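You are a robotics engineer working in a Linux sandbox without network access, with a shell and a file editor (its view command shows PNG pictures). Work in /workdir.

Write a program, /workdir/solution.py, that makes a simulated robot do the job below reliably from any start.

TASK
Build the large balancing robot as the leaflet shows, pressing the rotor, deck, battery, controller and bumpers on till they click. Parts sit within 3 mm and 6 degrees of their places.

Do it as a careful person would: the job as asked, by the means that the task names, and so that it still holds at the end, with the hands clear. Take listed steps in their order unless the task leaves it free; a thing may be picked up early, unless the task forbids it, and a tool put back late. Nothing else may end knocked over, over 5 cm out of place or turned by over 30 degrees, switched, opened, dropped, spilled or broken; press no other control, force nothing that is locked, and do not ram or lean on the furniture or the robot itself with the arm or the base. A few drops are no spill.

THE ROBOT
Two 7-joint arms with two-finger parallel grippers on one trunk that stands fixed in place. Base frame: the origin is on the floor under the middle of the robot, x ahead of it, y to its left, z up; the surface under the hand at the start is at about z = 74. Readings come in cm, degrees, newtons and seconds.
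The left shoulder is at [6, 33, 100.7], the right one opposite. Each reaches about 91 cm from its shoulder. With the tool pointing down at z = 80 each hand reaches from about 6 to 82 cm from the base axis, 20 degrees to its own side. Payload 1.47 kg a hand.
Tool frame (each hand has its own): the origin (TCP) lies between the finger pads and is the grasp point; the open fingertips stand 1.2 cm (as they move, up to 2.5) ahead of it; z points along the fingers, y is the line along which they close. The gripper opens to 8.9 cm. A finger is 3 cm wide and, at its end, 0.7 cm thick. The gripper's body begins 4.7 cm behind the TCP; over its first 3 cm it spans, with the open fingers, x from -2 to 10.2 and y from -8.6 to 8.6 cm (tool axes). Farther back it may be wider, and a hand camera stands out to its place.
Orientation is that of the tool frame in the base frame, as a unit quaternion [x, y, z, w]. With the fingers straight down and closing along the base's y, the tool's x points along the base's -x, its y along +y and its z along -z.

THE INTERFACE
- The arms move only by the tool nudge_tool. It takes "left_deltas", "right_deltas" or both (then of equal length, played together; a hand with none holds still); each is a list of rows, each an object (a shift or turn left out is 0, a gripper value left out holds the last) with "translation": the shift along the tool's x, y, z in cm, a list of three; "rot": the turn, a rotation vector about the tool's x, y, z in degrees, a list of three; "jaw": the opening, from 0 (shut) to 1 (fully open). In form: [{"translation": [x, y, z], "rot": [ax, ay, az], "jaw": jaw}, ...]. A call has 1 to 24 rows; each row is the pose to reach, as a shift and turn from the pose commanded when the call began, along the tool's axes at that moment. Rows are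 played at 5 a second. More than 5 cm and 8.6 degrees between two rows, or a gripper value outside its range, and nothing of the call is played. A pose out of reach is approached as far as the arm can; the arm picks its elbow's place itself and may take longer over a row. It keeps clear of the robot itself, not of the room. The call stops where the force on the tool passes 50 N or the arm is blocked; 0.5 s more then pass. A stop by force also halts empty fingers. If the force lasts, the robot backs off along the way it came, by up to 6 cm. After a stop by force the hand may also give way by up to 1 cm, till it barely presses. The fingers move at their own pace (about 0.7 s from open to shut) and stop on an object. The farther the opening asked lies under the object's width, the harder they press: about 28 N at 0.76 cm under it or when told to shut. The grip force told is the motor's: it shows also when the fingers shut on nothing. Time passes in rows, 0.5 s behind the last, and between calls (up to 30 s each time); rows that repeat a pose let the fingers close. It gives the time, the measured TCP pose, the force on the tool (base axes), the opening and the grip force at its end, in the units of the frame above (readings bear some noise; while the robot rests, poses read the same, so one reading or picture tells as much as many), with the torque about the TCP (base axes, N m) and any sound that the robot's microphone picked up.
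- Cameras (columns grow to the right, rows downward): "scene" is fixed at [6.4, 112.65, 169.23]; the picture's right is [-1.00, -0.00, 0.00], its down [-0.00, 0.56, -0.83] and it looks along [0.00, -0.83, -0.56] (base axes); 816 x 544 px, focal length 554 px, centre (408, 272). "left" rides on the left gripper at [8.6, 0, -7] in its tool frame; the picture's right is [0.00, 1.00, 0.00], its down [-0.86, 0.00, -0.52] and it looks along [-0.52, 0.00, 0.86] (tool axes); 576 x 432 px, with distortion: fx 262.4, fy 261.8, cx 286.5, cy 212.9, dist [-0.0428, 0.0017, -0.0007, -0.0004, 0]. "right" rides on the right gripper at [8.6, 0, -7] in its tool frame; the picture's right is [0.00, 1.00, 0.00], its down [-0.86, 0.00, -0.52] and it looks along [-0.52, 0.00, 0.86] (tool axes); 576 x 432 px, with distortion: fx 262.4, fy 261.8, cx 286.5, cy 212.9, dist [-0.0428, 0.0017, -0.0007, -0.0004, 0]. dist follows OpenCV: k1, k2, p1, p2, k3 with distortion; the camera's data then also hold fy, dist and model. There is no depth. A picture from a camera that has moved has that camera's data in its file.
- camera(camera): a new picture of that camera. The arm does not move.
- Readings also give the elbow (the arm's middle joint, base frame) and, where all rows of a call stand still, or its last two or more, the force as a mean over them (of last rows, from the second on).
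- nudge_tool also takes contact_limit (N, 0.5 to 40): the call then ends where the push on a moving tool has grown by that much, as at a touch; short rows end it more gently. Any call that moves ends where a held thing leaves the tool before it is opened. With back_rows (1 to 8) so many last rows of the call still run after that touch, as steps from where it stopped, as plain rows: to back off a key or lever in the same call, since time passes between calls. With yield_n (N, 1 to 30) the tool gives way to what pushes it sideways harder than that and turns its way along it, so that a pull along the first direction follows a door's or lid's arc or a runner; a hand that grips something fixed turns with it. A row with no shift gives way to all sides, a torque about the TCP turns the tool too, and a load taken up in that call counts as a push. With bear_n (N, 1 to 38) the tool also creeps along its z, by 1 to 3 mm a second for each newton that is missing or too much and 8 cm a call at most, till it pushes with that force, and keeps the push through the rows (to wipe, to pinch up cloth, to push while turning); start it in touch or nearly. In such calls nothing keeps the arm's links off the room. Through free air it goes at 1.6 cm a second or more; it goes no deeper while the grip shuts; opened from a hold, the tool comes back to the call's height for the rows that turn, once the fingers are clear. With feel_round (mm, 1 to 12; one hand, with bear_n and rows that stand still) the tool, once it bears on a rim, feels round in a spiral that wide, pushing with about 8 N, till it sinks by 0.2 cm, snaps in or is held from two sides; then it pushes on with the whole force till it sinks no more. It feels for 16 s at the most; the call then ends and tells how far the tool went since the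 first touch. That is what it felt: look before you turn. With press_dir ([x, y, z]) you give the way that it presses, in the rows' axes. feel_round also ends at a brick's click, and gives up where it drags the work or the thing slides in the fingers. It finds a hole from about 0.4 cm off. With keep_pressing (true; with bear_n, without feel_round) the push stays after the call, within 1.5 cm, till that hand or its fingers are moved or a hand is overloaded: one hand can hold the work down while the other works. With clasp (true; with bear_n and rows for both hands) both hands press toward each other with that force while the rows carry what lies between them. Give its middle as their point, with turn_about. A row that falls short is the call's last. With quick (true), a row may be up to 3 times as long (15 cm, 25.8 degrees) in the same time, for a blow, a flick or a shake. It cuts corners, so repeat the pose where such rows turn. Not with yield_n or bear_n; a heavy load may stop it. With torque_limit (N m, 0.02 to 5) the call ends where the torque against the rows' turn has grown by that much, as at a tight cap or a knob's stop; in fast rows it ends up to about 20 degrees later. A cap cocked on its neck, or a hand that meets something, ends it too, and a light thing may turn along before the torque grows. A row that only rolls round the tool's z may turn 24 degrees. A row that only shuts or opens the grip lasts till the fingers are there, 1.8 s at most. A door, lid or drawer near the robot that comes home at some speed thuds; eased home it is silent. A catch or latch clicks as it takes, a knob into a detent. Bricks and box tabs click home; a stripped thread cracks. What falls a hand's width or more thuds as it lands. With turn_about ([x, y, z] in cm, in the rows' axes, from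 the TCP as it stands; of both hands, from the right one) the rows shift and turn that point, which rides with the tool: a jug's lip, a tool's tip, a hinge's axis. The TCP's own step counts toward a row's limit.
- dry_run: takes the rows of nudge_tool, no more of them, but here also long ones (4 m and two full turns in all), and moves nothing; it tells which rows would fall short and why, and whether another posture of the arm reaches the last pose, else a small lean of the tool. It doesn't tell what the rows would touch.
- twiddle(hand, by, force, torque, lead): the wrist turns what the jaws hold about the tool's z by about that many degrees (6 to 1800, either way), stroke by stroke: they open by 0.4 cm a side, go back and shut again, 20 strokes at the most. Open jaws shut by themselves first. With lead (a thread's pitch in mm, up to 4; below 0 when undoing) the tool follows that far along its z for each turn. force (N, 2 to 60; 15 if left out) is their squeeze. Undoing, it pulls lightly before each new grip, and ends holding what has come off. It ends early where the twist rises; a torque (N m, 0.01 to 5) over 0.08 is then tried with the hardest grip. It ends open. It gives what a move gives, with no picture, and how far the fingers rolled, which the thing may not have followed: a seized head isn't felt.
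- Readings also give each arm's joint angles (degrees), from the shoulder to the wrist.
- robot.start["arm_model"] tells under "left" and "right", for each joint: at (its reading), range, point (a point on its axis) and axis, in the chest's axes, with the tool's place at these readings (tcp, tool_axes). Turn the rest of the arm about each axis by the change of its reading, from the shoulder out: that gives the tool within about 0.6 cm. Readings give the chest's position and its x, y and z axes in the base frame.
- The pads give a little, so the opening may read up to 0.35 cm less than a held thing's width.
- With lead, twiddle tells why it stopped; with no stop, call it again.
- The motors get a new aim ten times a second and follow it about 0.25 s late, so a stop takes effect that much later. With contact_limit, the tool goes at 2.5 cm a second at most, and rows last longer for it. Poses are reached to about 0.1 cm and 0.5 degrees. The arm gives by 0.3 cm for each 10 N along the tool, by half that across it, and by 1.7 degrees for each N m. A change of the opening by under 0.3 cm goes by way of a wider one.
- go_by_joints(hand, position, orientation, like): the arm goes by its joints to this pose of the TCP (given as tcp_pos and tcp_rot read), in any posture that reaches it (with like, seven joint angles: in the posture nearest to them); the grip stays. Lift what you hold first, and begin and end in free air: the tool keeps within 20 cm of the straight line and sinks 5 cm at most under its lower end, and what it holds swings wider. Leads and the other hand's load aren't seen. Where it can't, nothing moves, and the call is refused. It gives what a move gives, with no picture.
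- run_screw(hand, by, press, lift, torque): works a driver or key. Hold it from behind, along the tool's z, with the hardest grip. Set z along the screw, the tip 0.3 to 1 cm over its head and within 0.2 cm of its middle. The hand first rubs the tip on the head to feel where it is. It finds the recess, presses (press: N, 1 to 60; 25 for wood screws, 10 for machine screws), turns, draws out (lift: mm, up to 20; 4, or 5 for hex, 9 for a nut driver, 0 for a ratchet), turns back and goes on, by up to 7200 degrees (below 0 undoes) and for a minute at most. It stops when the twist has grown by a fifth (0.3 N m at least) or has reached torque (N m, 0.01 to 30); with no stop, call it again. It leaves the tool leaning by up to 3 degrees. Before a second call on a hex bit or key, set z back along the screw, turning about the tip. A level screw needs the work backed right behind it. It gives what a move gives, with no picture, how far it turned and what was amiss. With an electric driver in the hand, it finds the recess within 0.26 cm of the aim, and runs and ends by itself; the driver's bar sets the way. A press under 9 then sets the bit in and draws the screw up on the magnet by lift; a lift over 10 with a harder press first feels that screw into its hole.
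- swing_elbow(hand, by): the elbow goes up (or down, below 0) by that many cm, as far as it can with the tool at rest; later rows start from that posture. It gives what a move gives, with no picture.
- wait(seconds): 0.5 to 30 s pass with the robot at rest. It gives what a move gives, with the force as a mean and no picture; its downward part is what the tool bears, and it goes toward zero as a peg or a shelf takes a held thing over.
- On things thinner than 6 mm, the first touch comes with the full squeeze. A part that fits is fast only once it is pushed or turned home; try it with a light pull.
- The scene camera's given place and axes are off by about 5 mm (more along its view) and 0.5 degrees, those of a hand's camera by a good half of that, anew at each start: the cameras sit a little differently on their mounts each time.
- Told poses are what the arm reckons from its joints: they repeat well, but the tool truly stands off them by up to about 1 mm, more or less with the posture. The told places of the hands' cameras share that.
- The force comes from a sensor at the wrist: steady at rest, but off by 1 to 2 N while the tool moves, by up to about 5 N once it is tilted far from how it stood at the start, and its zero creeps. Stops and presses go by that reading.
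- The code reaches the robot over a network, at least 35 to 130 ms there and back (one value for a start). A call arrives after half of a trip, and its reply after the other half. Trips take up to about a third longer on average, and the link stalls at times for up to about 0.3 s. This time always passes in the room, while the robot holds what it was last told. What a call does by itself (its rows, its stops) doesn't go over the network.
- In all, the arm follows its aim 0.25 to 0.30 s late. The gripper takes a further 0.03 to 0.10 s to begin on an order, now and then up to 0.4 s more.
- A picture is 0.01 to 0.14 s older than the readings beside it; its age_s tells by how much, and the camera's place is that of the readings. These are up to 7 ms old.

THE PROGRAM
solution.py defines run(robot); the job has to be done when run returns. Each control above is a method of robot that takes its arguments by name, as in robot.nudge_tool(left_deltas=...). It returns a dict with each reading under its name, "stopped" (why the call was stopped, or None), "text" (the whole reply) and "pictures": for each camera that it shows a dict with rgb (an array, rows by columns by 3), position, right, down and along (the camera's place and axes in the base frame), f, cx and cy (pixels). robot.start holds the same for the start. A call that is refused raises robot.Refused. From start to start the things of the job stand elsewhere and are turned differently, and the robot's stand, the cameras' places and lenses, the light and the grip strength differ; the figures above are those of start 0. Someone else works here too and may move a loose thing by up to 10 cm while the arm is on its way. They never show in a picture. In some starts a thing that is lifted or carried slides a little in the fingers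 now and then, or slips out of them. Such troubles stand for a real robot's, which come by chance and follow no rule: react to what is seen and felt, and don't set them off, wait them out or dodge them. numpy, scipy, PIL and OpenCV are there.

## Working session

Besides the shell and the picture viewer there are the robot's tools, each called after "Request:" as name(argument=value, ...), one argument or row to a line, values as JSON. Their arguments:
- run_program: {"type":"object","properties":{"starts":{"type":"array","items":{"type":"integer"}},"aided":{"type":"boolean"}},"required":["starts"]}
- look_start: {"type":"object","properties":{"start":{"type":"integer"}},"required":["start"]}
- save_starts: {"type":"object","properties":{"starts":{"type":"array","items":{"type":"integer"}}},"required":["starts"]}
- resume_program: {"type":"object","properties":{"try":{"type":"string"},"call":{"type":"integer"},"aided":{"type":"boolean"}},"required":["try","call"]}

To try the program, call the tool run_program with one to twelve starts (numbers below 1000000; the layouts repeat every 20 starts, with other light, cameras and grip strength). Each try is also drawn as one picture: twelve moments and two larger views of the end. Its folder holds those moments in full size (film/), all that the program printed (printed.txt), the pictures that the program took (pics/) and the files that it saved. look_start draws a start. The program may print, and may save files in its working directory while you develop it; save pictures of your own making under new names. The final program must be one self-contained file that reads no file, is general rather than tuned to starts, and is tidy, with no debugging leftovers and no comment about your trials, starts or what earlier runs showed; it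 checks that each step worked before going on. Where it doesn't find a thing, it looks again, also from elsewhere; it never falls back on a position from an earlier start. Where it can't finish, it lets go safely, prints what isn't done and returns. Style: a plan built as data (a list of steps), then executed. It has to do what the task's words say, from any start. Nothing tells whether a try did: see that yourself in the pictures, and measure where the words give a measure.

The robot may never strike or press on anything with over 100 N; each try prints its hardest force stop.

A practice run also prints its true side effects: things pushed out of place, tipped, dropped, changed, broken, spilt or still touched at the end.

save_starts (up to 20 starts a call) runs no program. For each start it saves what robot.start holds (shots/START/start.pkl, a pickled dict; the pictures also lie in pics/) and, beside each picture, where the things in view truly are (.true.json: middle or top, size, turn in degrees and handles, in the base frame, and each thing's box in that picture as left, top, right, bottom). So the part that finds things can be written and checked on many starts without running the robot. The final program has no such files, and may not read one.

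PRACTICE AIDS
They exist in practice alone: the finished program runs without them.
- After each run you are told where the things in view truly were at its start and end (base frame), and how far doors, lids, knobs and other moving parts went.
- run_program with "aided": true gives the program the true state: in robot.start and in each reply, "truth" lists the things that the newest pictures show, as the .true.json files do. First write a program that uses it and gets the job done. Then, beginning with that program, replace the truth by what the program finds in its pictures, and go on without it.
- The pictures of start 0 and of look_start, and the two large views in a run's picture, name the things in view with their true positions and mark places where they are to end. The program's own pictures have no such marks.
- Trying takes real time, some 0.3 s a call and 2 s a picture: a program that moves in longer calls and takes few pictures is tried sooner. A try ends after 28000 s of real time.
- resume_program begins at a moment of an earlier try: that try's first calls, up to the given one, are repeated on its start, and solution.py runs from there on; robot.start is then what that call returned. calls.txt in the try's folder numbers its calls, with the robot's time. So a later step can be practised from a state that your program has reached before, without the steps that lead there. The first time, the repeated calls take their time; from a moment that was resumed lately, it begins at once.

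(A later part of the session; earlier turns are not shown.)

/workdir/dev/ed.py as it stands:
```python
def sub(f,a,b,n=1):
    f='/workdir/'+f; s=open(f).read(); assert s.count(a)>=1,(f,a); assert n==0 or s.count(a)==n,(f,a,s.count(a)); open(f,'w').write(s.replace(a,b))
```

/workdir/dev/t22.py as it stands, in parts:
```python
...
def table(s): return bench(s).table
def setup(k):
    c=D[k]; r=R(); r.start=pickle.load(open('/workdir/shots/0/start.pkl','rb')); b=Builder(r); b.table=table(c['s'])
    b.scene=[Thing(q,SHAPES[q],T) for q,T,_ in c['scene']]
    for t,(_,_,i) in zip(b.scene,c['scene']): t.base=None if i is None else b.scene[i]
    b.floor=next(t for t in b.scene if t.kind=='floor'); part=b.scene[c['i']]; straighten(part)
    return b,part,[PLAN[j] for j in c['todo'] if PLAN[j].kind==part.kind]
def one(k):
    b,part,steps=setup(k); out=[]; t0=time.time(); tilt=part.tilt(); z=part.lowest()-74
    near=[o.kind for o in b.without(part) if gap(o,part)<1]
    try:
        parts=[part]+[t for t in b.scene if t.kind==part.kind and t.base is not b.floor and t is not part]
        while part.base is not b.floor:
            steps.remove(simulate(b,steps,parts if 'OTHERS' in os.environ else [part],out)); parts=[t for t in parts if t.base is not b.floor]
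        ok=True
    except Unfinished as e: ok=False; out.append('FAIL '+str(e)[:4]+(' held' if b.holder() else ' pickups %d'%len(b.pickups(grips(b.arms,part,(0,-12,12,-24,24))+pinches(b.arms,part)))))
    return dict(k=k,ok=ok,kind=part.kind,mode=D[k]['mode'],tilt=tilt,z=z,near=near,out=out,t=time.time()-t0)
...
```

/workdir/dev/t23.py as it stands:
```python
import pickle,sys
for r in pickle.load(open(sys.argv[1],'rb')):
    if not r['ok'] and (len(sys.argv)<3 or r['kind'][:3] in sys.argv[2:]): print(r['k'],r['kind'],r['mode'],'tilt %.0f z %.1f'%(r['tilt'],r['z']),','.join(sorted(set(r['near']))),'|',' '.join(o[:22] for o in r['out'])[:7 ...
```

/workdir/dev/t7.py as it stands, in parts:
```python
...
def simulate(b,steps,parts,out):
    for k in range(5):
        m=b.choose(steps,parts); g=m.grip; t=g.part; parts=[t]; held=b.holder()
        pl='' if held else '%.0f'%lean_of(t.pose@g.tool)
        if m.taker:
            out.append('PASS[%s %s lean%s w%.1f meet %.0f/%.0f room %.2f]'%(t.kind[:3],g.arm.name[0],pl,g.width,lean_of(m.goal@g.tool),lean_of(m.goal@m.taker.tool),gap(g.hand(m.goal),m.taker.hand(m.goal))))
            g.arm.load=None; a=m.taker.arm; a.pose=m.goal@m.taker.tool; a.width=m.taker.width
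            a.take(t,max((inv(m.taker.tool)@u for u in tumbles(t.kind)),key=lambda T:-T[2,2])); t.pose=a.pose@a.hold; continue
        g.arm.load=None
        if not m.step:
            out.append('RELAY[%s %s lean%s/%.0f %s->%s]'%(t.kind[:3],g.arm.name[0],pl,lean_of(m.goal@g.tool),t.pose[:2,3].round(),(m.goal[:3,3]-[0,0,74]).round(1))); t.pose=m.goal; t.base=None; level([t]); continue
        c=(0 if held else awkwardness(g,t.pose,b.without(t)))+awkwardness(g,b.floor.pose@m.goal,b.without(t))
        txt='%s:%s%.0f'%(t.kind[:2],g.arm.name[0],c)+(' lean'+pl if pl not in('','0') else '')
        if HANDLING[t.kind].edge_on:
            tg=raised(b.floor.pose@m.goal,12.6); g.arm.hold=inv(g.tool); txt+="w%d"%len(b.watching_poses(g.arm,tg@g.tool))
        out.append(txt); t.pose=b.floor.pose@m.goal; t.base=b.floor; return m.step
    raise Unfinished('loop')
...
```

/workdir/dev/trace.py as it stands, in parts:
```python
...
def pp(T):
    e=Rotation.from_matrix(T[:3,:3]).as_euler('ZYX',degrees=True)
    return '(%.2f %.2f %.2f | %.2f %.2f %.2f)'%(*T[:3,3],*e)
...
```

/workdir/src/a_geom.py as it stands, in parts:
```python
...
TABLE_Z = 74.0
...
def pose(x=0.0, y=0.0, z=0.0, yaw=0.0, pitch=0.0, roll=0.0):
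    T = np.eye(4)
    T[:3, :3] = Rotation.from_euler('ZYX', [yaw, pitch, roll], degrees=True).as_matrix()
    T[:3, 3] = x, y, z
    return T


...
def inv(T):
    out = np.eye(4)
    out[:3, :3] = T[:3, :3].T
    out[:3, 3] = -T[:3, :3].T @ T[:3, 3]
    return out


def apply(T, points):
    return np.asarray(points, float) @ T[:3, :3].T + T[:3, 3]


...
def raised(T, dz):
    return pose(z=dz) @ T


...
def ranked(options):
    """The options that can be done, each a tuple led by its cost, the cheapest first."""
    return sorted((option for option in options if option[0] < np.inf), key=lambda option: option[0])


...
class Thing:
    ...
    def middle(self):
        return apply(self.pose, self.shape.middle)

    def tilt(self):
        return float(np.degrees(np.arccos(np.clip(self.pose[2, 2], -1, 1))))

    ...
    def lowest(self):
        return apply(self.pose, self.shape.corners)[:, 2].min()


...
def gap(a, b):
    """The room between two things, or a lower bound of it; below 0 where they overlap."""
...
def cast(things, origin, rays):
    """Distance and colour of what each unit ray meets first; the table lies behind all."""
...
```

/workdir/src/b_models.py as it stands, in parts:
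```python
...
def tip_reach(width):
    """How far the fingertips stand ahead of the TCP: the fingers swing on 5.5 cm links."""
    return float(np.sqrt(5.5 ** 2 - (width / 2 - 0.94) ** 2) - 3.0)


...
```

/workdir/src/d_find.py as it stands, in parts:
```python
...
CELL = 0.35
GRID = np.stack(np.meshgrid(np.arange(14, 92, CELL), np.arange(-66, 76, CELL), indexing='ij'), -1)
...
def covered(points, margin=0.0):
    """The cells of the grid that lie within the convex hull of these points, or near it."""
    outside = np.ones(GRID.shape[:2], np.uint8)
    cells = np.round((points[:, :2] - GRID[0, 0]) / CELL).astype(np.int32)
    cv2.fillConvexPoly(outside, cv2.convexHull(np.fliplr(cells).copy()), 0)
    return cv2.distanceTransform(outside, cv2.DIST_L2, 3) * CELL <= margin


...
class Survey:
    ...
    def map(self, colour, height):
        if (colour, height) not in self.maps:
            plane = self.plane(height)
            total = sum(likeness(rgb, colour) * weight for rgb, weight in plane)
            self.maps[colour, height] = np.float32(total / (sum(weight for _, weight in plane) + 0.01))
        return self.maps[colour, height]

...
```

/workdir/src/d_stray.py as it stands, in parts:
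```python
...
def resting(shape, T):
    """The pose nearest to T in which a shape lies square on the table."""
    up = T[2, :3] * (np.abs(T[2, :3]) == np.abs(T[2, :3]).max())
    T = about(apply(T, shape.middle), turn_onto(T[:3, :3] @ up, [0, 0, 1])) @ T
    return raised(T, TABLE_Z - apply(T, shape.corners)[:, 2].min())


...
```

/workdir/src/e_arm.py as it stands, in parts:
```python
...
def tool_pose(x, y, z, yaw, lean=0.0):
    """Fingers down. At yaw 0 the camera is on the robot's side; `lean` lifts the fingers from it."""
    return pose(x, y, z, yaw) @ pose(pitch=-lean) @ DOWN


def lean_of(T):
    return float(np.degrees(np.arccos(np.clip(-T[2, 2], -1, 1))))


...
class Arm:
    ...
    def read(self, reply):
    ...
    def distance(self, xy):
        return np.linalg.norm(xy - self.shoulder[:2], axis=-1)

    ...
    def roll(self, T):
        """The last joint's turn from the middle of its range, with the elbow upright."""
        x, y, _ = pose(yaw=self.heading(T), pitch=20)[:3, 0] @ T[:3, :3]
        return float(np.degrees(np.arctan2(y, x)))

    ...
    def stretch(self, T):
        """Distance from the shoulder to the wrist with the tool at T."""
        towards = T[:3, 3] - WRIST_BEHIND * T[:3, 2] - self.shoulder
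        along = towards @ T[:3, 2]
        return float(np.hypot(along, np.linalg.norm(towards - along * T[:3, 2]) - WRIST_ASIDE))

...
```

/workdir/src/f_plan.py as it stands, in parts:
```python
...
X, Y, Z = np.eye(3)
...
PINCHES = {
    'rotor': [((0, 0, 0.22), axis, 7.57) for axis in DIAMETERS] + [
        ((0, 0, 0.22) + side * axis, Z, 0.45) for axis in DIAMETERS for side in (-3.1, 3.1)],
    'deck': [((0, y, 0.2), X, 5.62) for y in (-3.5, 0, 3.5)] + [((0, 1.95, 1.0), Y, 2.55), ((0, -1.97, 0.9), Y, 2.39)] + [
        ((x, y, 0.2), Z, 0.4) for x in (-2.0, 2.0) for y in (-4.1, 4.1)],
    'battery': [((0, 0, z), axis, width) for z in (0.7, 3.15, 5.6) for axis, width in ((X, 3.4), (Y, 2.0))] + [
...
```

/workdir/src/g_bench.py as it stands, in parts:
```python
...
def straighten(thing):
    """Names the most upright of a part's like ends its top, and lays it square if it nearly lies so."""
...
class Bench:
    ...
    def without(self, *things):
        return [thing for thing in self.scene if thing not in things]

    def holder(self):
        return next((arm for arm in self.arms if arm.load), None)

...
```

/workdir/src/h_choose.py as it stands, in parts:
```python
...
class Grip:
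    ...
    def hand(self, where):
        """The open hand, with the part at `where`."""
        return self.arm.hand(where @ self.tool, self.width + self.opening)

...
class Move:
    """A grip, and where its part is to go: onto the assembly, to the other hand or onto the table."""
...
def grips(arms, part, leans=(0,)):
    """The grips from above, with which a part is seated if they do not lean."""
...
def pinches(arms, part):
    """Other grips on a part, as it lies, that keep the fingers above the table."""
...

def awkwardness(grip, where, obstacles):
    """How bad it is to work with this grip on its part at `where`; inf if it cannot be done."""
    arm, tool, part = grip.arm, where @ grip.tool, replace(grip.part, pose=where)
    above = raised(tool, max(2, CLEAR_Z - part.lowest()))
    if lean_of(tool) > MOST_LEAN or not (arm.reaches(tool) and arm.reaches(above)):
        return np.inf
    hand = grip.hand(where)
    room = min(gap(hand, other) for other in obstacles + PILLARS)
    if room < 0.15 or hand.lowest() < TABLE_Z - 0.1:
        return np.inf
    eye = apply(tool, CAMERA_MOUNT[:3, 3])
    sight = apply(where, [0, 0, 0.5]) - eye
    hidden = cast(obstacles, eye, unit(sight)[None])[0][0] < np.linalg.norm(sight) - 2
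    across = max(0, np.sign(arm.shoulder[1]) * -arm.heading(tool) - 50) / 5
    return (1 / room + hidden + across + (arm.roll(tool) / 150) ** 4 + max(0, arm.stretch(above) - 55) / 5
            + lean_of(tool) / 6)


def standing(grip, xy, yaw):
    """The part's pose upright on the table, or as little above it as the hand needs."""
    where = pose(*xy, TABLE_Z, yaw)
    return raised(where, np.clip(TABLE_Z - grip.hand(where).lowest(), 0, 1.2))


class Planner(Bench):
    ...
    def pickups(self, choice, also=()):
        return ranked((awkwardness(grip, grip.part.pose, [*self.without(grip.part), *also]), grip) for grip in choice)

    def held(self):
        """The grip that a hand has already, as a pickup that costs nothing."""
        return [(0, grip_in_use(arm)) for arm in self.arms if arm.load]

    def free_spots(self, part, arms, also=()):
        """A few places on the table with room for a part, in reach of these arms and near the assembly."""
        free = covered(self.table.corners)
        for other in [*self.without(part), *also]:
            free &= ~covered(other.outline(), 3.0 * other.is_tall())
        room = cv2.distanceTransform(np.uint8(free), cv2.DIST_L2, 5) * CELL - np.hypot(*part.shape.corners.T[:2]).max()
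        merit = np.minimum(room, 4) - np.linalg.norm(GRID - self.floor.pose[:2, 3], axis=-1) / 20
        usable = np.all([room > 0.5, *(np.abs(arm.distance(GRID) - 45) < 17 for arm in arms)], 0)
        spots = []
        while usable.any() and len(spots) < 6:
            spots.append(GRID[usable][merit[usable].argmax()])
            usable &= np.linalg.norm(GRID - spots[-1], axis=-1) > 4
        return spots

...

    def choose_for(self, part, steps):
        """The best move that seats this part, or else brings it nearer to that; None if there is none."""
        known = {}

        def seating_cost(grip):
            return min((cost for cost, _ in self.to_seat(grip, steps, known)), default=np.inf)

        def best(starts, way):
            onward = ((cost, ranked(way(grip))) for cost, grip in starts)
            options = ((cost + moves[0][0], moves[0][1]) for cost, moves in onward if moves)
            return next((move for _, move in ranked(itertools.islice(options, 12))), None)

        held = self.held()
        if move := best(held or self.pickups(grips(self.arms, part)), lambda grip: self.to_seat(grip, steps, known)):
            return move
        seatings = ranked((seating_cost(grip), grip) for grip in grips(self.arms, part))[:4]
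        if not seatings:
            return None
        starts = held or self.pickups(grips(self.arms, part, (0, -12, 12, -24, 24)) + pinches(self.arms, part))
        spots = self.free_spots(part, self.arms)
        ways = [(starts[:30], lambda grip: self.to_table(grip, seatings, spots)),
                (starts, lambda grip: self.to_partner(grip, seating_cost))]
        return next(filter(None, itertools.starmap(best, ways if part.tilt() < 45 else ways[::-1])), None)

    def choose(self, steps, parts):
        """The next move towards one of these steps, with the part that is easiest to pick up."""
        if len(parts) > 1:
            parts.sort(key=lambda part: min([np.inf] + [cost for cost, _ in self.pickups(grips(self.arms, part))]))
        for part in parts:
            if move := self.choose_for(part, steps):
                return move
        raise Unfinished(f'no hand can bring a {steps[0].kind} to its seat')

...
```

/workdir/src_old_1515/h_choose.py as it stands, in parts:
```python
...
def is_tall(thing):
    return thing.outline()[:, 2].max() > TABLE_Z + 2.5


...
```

```bash
cd /workdir/dev && python - <<'E'
from ed import sub
sub('src/h_choose.py',"""def awkwardness(grip""",'''def fingertip_holds(arms, part):
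    """The ways to set the shut fingers on top of a part."""
    points = np.unique(apply(part.pose, [point for point, _, _ in PINCHES[part.kind]]).round(2), axis=0)
    found = []
    for x, y, _ in points:
        top = 200 - cast([part], np.array([x, y, 200]), -Z[None])[0][0]
        for yaw, lean in itertools.product(range(0, 360, 30), (0, -20, 20, -40, 40) if top > TABLE_Z else ()):
            tips = tool_pose(x, y, top, yaw, lean)
            tool = inv(part.pose) @ tips @ pose(x=1.5 * np.sign(tips[2, 0]) * bool(lean), z=-tip_reach(0))
            found += [Grip(arm, part, tool, 0, 0) for arm in arms]
    return [grip for grip in found if gap(grip.hand(part.pose), part) > -0.15]


def awkwardness(grip''')
sub('src/h_choose.py','''    def free_spots(self, part, arms, also=()):
        """A few places on the table with room for a part, in reach of these arms and near the assembly."""
        free = covered(self.table.corners)
        for other in [*self.without(part), *also]:
            free &= ~covered(other.outline(), 3.0 * other.is_tall())
        room = cv2.distanceTransform(np.uint8(free), cv2.DIST_L2, 5) * CELL - np.hypot(*part.shape.corners.T[:2]).max()
''','''    def openness(self, things):
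        """For each cell of the grid, how far it is from the table's edge and from these things."""
        free = covered(self.table.corners)
        for thing in things:
            free &= ~covered(thing.outline(), 3.0 * thing.is_tall())
        return cv2.distanceTransform(np.uint8(free), cv2.DIST_L2, 5) * CELL

    def free_spots(self, part, arms, also=()):
        """A few places on the table with room for a part, in reach of these arms and near the assembly."""
        room = self.openness([*self.without(part), *also]) - np.hypot(*part.shape.corners.T[:2]).max()
''')
sub('src/h_choose.py','''    def choose_for(self, part, steps):''','''    def to_clearing(self, grip, spots):
        """The moves that lay a part down in the open, as nearly upright as this grip allows."""
        part, others = grip.part, self.without(grip.part)
        for xy, yaw, lean in itertools.product(spots[:2], range(0, 360, 45), (-50, 0, 50)):
            lying = replace(part, pose=resting(part.shape, tool_pose(0, 0, 0, yaw, lean) @ inv(grip.tool)))
            size = np.abs(lying.pose[2, :3]) @ (part.shape.high - part.shape.low)
            if size < 1.9 * np.min(part.shape.high - part.shape.low) and lying.tilt() < part.tilt() + 30:
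                where = hand_clear(grip, pose(*(xy - lying.middle()[:2])) @ lying.pose)
                yield awkwardness(grip, where, others) + lying.tilt() / 5, Move(grip, where)

    def to_open(self, part):
        """The best move that draws a hemmed-in part towards open ground; None if there is none."""
        others, outline, goals = self.without(part), part.outline(), []
        openness = np.minimum(self.openness(others), 5)
        lie = cv2.minAreaRect(np.float32(outline[:, :2]))[2]
        for yaw in lie + np.arange(0, 360, 22.5):
            for length in range(1, 13):
                shift = length * pose(yaw=yaw)[:3, 0]
                trial = replace(part, pose=pose(*shift + 0.2 * Z) @ part.pose)
                if min(gap(trial, other) for other in others) < -0.15 or self.table.distance(outline + shift).max() > -2:
                    break
                if length % 3 == 0:
                    cells = np.round(((outline + shift)[:, :2] - GRID[0, 0]) / CELL).astype(int)
                    goals.append((length / 12 - openness[tuple(cells.T)].mean(), shift))
        holds = self.pickups(fingertip_holds(self.arms, part))
        for (_, shift), (_, grip) in itertools.product(ranked(goals), holds[:40]):
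            if all(awkwardness(grip, pose(*share * shift) @ part.pose, others) < np.inf for share in (1, 0.66, 0.33)):
                return Move(grip, pose(*shift) @ part.pose)
        return None

    def choose_for(self, part, steps):''')
sub('src/h_choose.py','''def standing(grip, xy, yaw):
    """The part's pose upright on the table, or as little above it as the hand needs."""
    where = pose(*xy, TABLE_Z, yaw)
    return raised(where, np.clip(TABLE_Z - grip.hand(where).lowest(), 0, 1.2))
''','''def hand_clear(grip, where):
    """The part's pose on the table, or as little above it as the hand needs."""
    return raised(where, np.clip(TABLE_Z - grip.hand(where).lowest(), 0, 1.2))


def standing(grip, xy, yaw):
    return hand_clear(grip, pose(*xy, TABLE_Z, yaw))
''')
sub('src/h_choose.py','''        return next(filter(None, itertools.starmap(best, ways if part.tilt() < 45 else ways[::-1])), None)
''','''        ways = ways[::1 if part.tilt() < 45 else -1] + [(starts, lambda grip: self.to_clearing(grip, spots))]
        return next(filter(None, itertools.starmap(best, ways)), None)
''')
sub('src/h_choose.py','''        """The next move towards one of these steps, with the part that is easiest to pick up."""
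        if len(parts) > 1:
            parts.sort(key=lambda part: min([np.inf] + [cost for cost, _ in self.pickups(grips(self.arms, part))]))
        for part in parts:
            if move := self.choose_for(part, steps):
                return move
        raise''','''        """The next move towards one of these steps: with the part in work, else the easiest to pick up."""
        def order(part):
            return part.origin is None, min([np.inf] + [cost for cost, _ in self.pickups(grips(self.arms, part))])

        parts = [grip.part for _, grip in self.held()] or sorted(parts, key=order)
        moves = itertools.chain((self.choose_for(part, steps) for part in parts),
                                (self.to_open(part) for part in parts if not self.holder()))
        if move := next(filter(None, moves), None):
            return move
        raise''')
s=open('t7.py').read()
s=s.replace("m=b.choose(steps,parts); g=m.grip; t=g.part; parts=[t]; held","m=b.choose(steps,parts); g=m.grip; t=g.part; t.origin=t.pose; held").replace("for k in range(5):","for k in range(7):")
s=s.replace("""            out.append('RELAY[""","""            if not g.width: out.append('DRAG[%s %.0f]'%(pl,np.linalg.norm((m.goal-t.pose)[:3,3]))); t.pose=m.goal; t.pose=resting(t.shape,t.pose) if min(gap(replace(t,pose=resting(t.shape,t.pose)),o) for o in b.without(t))>0 else t.pose; continue
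            if m.goal[2,2]<0.99: out.append('LAY[%s %.0f]'%(pl,replace(t,pose=m.goal).tilt())); t.pose=resting(t.shape,m.goal); t.base=None; straighten(t); continue
            out.append('RELAY[""")
open('t7.py','w').write(s)
s=open('t22.py').read()
s=s.replace("parts if 'OTHERS' in os.environ else [part]","parts").replace("straighten(part)\n","straighten(part); part.origin=c['origin']\n")
open('t22.py','w').write(s)
E
time python t22.py failed res2.pkl res3.pkl; python t23.py res3.pkl | cut -c1-130
```

```text
rotor 0/1 max 9s
deck 3/4 max 8s
battery 0/1 max 2s
controller 2/3 max 3s
post 12/34 max 45s
drive face 1/1 max 2s
top 1/2 max 9s
bumper 2/10 max 43s
44 bumper carry tilt 90 z 0.0  | LAY[0 90] LAY[0 90] LAY[0 90] LAY[0 90] LAY[0 90] LAY[0 90] LAY[0 90] 
120 post lift tilt 90 z 0.0 floor,post | po:l1 FAIL no h pickups 0
408 post lift tilt 90 z 1.2 drive face,face rack,post rack | po:l1 DRAG[40 3] DRAG[40 3] DRAG[40 3] DRAG[40 3] DRAG[40 3] DRAG[40 
412 post carry tilt 90 z 0.0 post rack | FAIL no h pickups 0
440 deck carry tilt 49 z 1.6 floor,rotor | DRAG[20 3] DRAG[20 3] DRAG[40 3] FAIL no h pickups 0
452 post carry tilt 90 z 1.6 floor | po:l2 po:l2 FAIL no h pickups 0
492 post lift tilt 90 z 0.0 face rack,post rack | po:l1 po:l1 po:l1 FAIL no h pickups 0
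716 bumper carry tilt 90 z 0.0  | LAY[0 90] LAY[0 90] LAY[0 90] LAY[0 90] LAY[0 90] LAY[0 90] LAY[0 90] 
732 post lift tilt 85 z 0.7 floor,post,post rack | po:l2 po:l2 FAIL no h pickups 0
808 bumper carry tilt 133 z -0.0 drive face,floor | bu:l15 FAIL no h pickups 0
836 post carry tilt 90 z 0.0 post rack | FAIL no h pickups 0
916 post carry tilt 90 z 0.0 face rack | po:l2 po:l2 po:l2 FAIL no h pickups 0
43 bumper carry tilt 180 z 0.0 drive face,floor | bu:r6 bu:r7 FAIL no h pickups 0
69 post lift tilt 90 z 0.0 face rack | po:l2 FAIL no h pickups 0
113 controller carry tilt 158 z -0.0 top | FAIL no h pickups 0
115 post carry tilt 90 z 0.0 floor,post rack | po:l1 po:l1 po:l1 FAIL no h pickups 0
159 post lift tilt 90 z 1.2 drive face,face rack | po:l2 po:l2 po:l1 FAIL no h pickups 0
165 post lift tilt 90 z 0.0 post rack | po:l1 FAIL no h pickups 0
195 bumper lift tilt 115 z -0.0  | LAY[27 90] LAY[0 90] LAY[0 90] LAY[0 90] LAY[0 90] LAY[0 90] LAY[0 90]
197 bumper carry tilt 119 z 4.5 battery,deck,drive face | FAIL no h pickups 0
221 post carry tilt 80 z 0.1 floor,leaflet,rotor | DRAG[20 3] DRAG[20 3] DRAG[20 3] DRAG[20 3] DRAG[20 3] DRAG[20 3] DRAG
367 post carry tilt 57 z 0.6 controller,deck,floor,post rack | FAIL no h pickups 0
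455 post carry tilt 90 z 0.0 floor | po:l2 FAIL no h pickups 0
533 battery carry tilt 112 z -0.0 floor | FAIL no h pickups 0
563 top carry tilt 68 z -0.0 drive face,floor,post | DRAG[20 9] DRAG[0 3] DRAG[0 3] DRAG[0 3] DRAG[0 3] DRAG[0 3] DRAG[0 3]
565 bumper carry tilt 73 z 4.9 controller,deck,floor,plain face | bu:r6 bu:r6 bu:l6 FAIL no h pickups 0
593 post carry tilt 90 z 0.0 post rack | po:l1 po:l1 FAIL no h pickups 0
623 bumper carry tilt 53 z 4.8 controller,deck,floor,plain face | bu:r7 FAIL no h pickups 0
645 post lift tilt 90 z 0.0 face rack,post rack | po:l1 FAIL no h pickups 0
695 post carry tilt 90 z 1.4 face rack,floor,post rack | DRAG[20 3] DRAG[20 3] DRAG[20 3] DRAG[20 3] DRAG[20 3] DRAG[20 3] DRAG
731 post carry tilt 90 z 0.0 floor,post rack | po:l3 po:l2 po:l2 FAIL no h pickups 0
905 rotor carry tilt 0 z 1.0 floor | FAIL no h pickups 0
917 post carry tilt 90 z 1.6 floor,rotor | po:l2 po:l2 po:l2 FAIL no h pickups 0
919 post carry tilt 90 z 1.4 drive face,face rack,floor,post,post rack | po:l2 po:l2 DRAG[40 3] DRAG[40 3] DRAG[40 3] DRAG[40 3] D
923 post carry tilt 90 z 1.6 floor,rotor | po:l2 FAIL no h pickups 0
real	4m55.461s
user	9m40.021s
sys	0m1.120s
```

```bash
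cd /workdir/dev && python - <<'E'
from ed import sub
sub('src/h_choose.py',"""        top = 200 - cast([part], np.array([x, y, 200]), -Z[None])[0][0]
""","""        top = 200 - min(cast([part], [x, y, 200] + 0.5 * side, -Z[None])[0][0] for side in (X, -X, Y, -Y))
""")
E
cat > t25.py <<'E'
from t22 import *
for k in map(int,sys.argv[1:]):
    b,part,steps=setup(k); print(k,pp(part.pose)); spots=b.free_spots(part,b.arms); print(np.round(spots).tolist())
    P=pinches(b.arms,part); print(len(P))
    for g in P:
        w=standing(g,spots[0],0)
        if lean_of(w@g.tool)<62 and abs((part.pose@g.tool)[2,1])<0.1:
            T=part.pose@g.tool
            print('  %.1f'%awkwardness(g,part.pose,b.without(part)),g.arm.name,'lean now %.0f upright %.0f'%(lean_of(T),lean_of(w@g.tool)),'lift %.2f low %.2f'%(w[2,3]-74,g.hand(w).lowest()-74),'now low %.2f stretch %.0f roll %.0f'%(g.hand(part.pose).lowest()-74,g.arm.stretch(T),g.arm.roll(T)))
E
python t25.py 44 716 2>&1 | head -40
```

```text
44 (45.20 -11.14 75.10 | 133.18 0.00 90.00)
[[50.0, -10.0], [38.0, 9.0], [37.0, 4.0], [46.0, -9.0], [37.0, 0.0], [41.0, -8.0]]
72
  inf right lean now 30 upright 60 lift 1.20 low -4.38 now low 0.31 stretch 51 roll -170
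  inf left lean now 30 upright 60 lift 1.20 low -4.38 now low 0.31 stretch 53 roll -110
  inf right lean now 30 upright 60 lift 1.20 low -4.54 now low 0.03 stretch 51 roll -170
  inf left lean now 30 upright 60 lift 1.20 low -4.54 now low 0.03 stretch 53 roll -110
  inf right lean now 45 upright 45 lift 1.20 low -0.97 now low 0.33 stretch 58 roll -170
  inf left lean now 45 upright 45 lift 1.20 low -0.97 now low 0.33 stretch 54 roll -115
  inf right lean now 45 upright 45 lift 1.20 low -1.28 now low 0.03 stretch 58 roll -170
  inf left lean now 45 upright 45 lift 1.20 low -1.28 now low 0.03 stretch 54 roll -115
  inf right lean now 60 upright 30 lift 1.04 low 0.00 now low 0.45 stretch 64 roll -169
  inf left lean now 60 upright 30 lift 1.04 low 0.00 now low 0.45 stretch 56 roll -117
  inf right lean now 60 upright 30 lift 1.20 low -0.53 now low 0.05 stretch 63 roll -169
  inf left lean now 60 upright 30 lift 1.20 low -0.53 now low 0.05 stretch 56 roll -117
  inf right lean now 60 upright 30 lift 1.04 low 0.00 now low -3.67 stretch 64 roll 11
  inf left lean now 60 upright 30 lift 1.04 low 0.00 now low -3.67 stretch 56 roll 63
  inf right lean now 60 upright 30 lift 1.20 low -0.53 now low -4.07 stretch 63 roll 11
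  inf left lean now 60 upright 30 lift 1.20 low -0.53 now low -4.07 stretch 56 roll 63
  inf right lean now 45 upright 45 lift 1.20 low -0.17 now low -0.47 stretch 58 roll 10
  inf left lean now 45 upright 45 lift 1.20 low -0.17 now low -0.47 stretch 54 roll 65
  inf right lean now 45 upright 45 lift 1.20 low -0.48 now low -0.78 stretch 58 roll 10
  inf left lean now 45 upright 45 lift 1.20 low -0.48 now low -0.78 stretch 54 roll 65
  inf right lean now 30 upright 60 lift 1.20 low -0.26 now low 0.31 stretch 51 roll 10
  inf left lean now 30 upright 60 lift 1.20 low -0.26 now low 0.31 stretch 53 roll 70
  inf right lean now 30 upright 60 lift 1.20 low -0.42 now low 0.03 stretch 51 roll 10
  inf left lean now 30 upright 60 lift 1.20 low -0.42 now low 0.03 stretch 53 roll 70
716 (32.87 -25.30 75.10 | 154.92 0.00 90.00)
[[30.0, -9.0], [32.0, -12.0], [35.0, -15.0], [39.0, -17.0], [28.0, -12.0], [27.0, -5.0]]
72
  6.4 right lean now 30 upright 60 lift 1.20 low -4.38 now low 0.31 stretch 31 roll -149
  6.5 left lean now 30 upright 60 lift 1.20 low -4.38 now low 0.31 stretch 49 roll -74
  6.4 right lean now 30 upright 60 lift 1.20 low -4.54 now low 0.03 stretch 31 roll -148
  6.5 left lean now 30 upright 60 lift 1.20 low -4.54 now low 0.03 stretch 49 roll -74
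  inf right lean now 45 upright 45 lift 1.20 low -0.97 now low 0.33 stretch 37 roll -151
  inf left lean now 45 upright 45 lift 1.20 low -0.97 now low 0.33 stretch 47 roll -88
  inf right lean now 45 upright 45 lift 1.20 low -1.28 now low 0.03 stretch 37 roll -150
  inf left lean now 45 upright 45 lift 1.20 low -1.28 now low 0.03 stretch 48 roll -87
  inf right lean now 60 upright 30 lift 1.04 low 0.00 now low 0.45 stretch 42 roll -149
  inf left lean now 60 upright 30 lift 1.04 low 0.00 now low 0.45 stretch 47 roll -99
```

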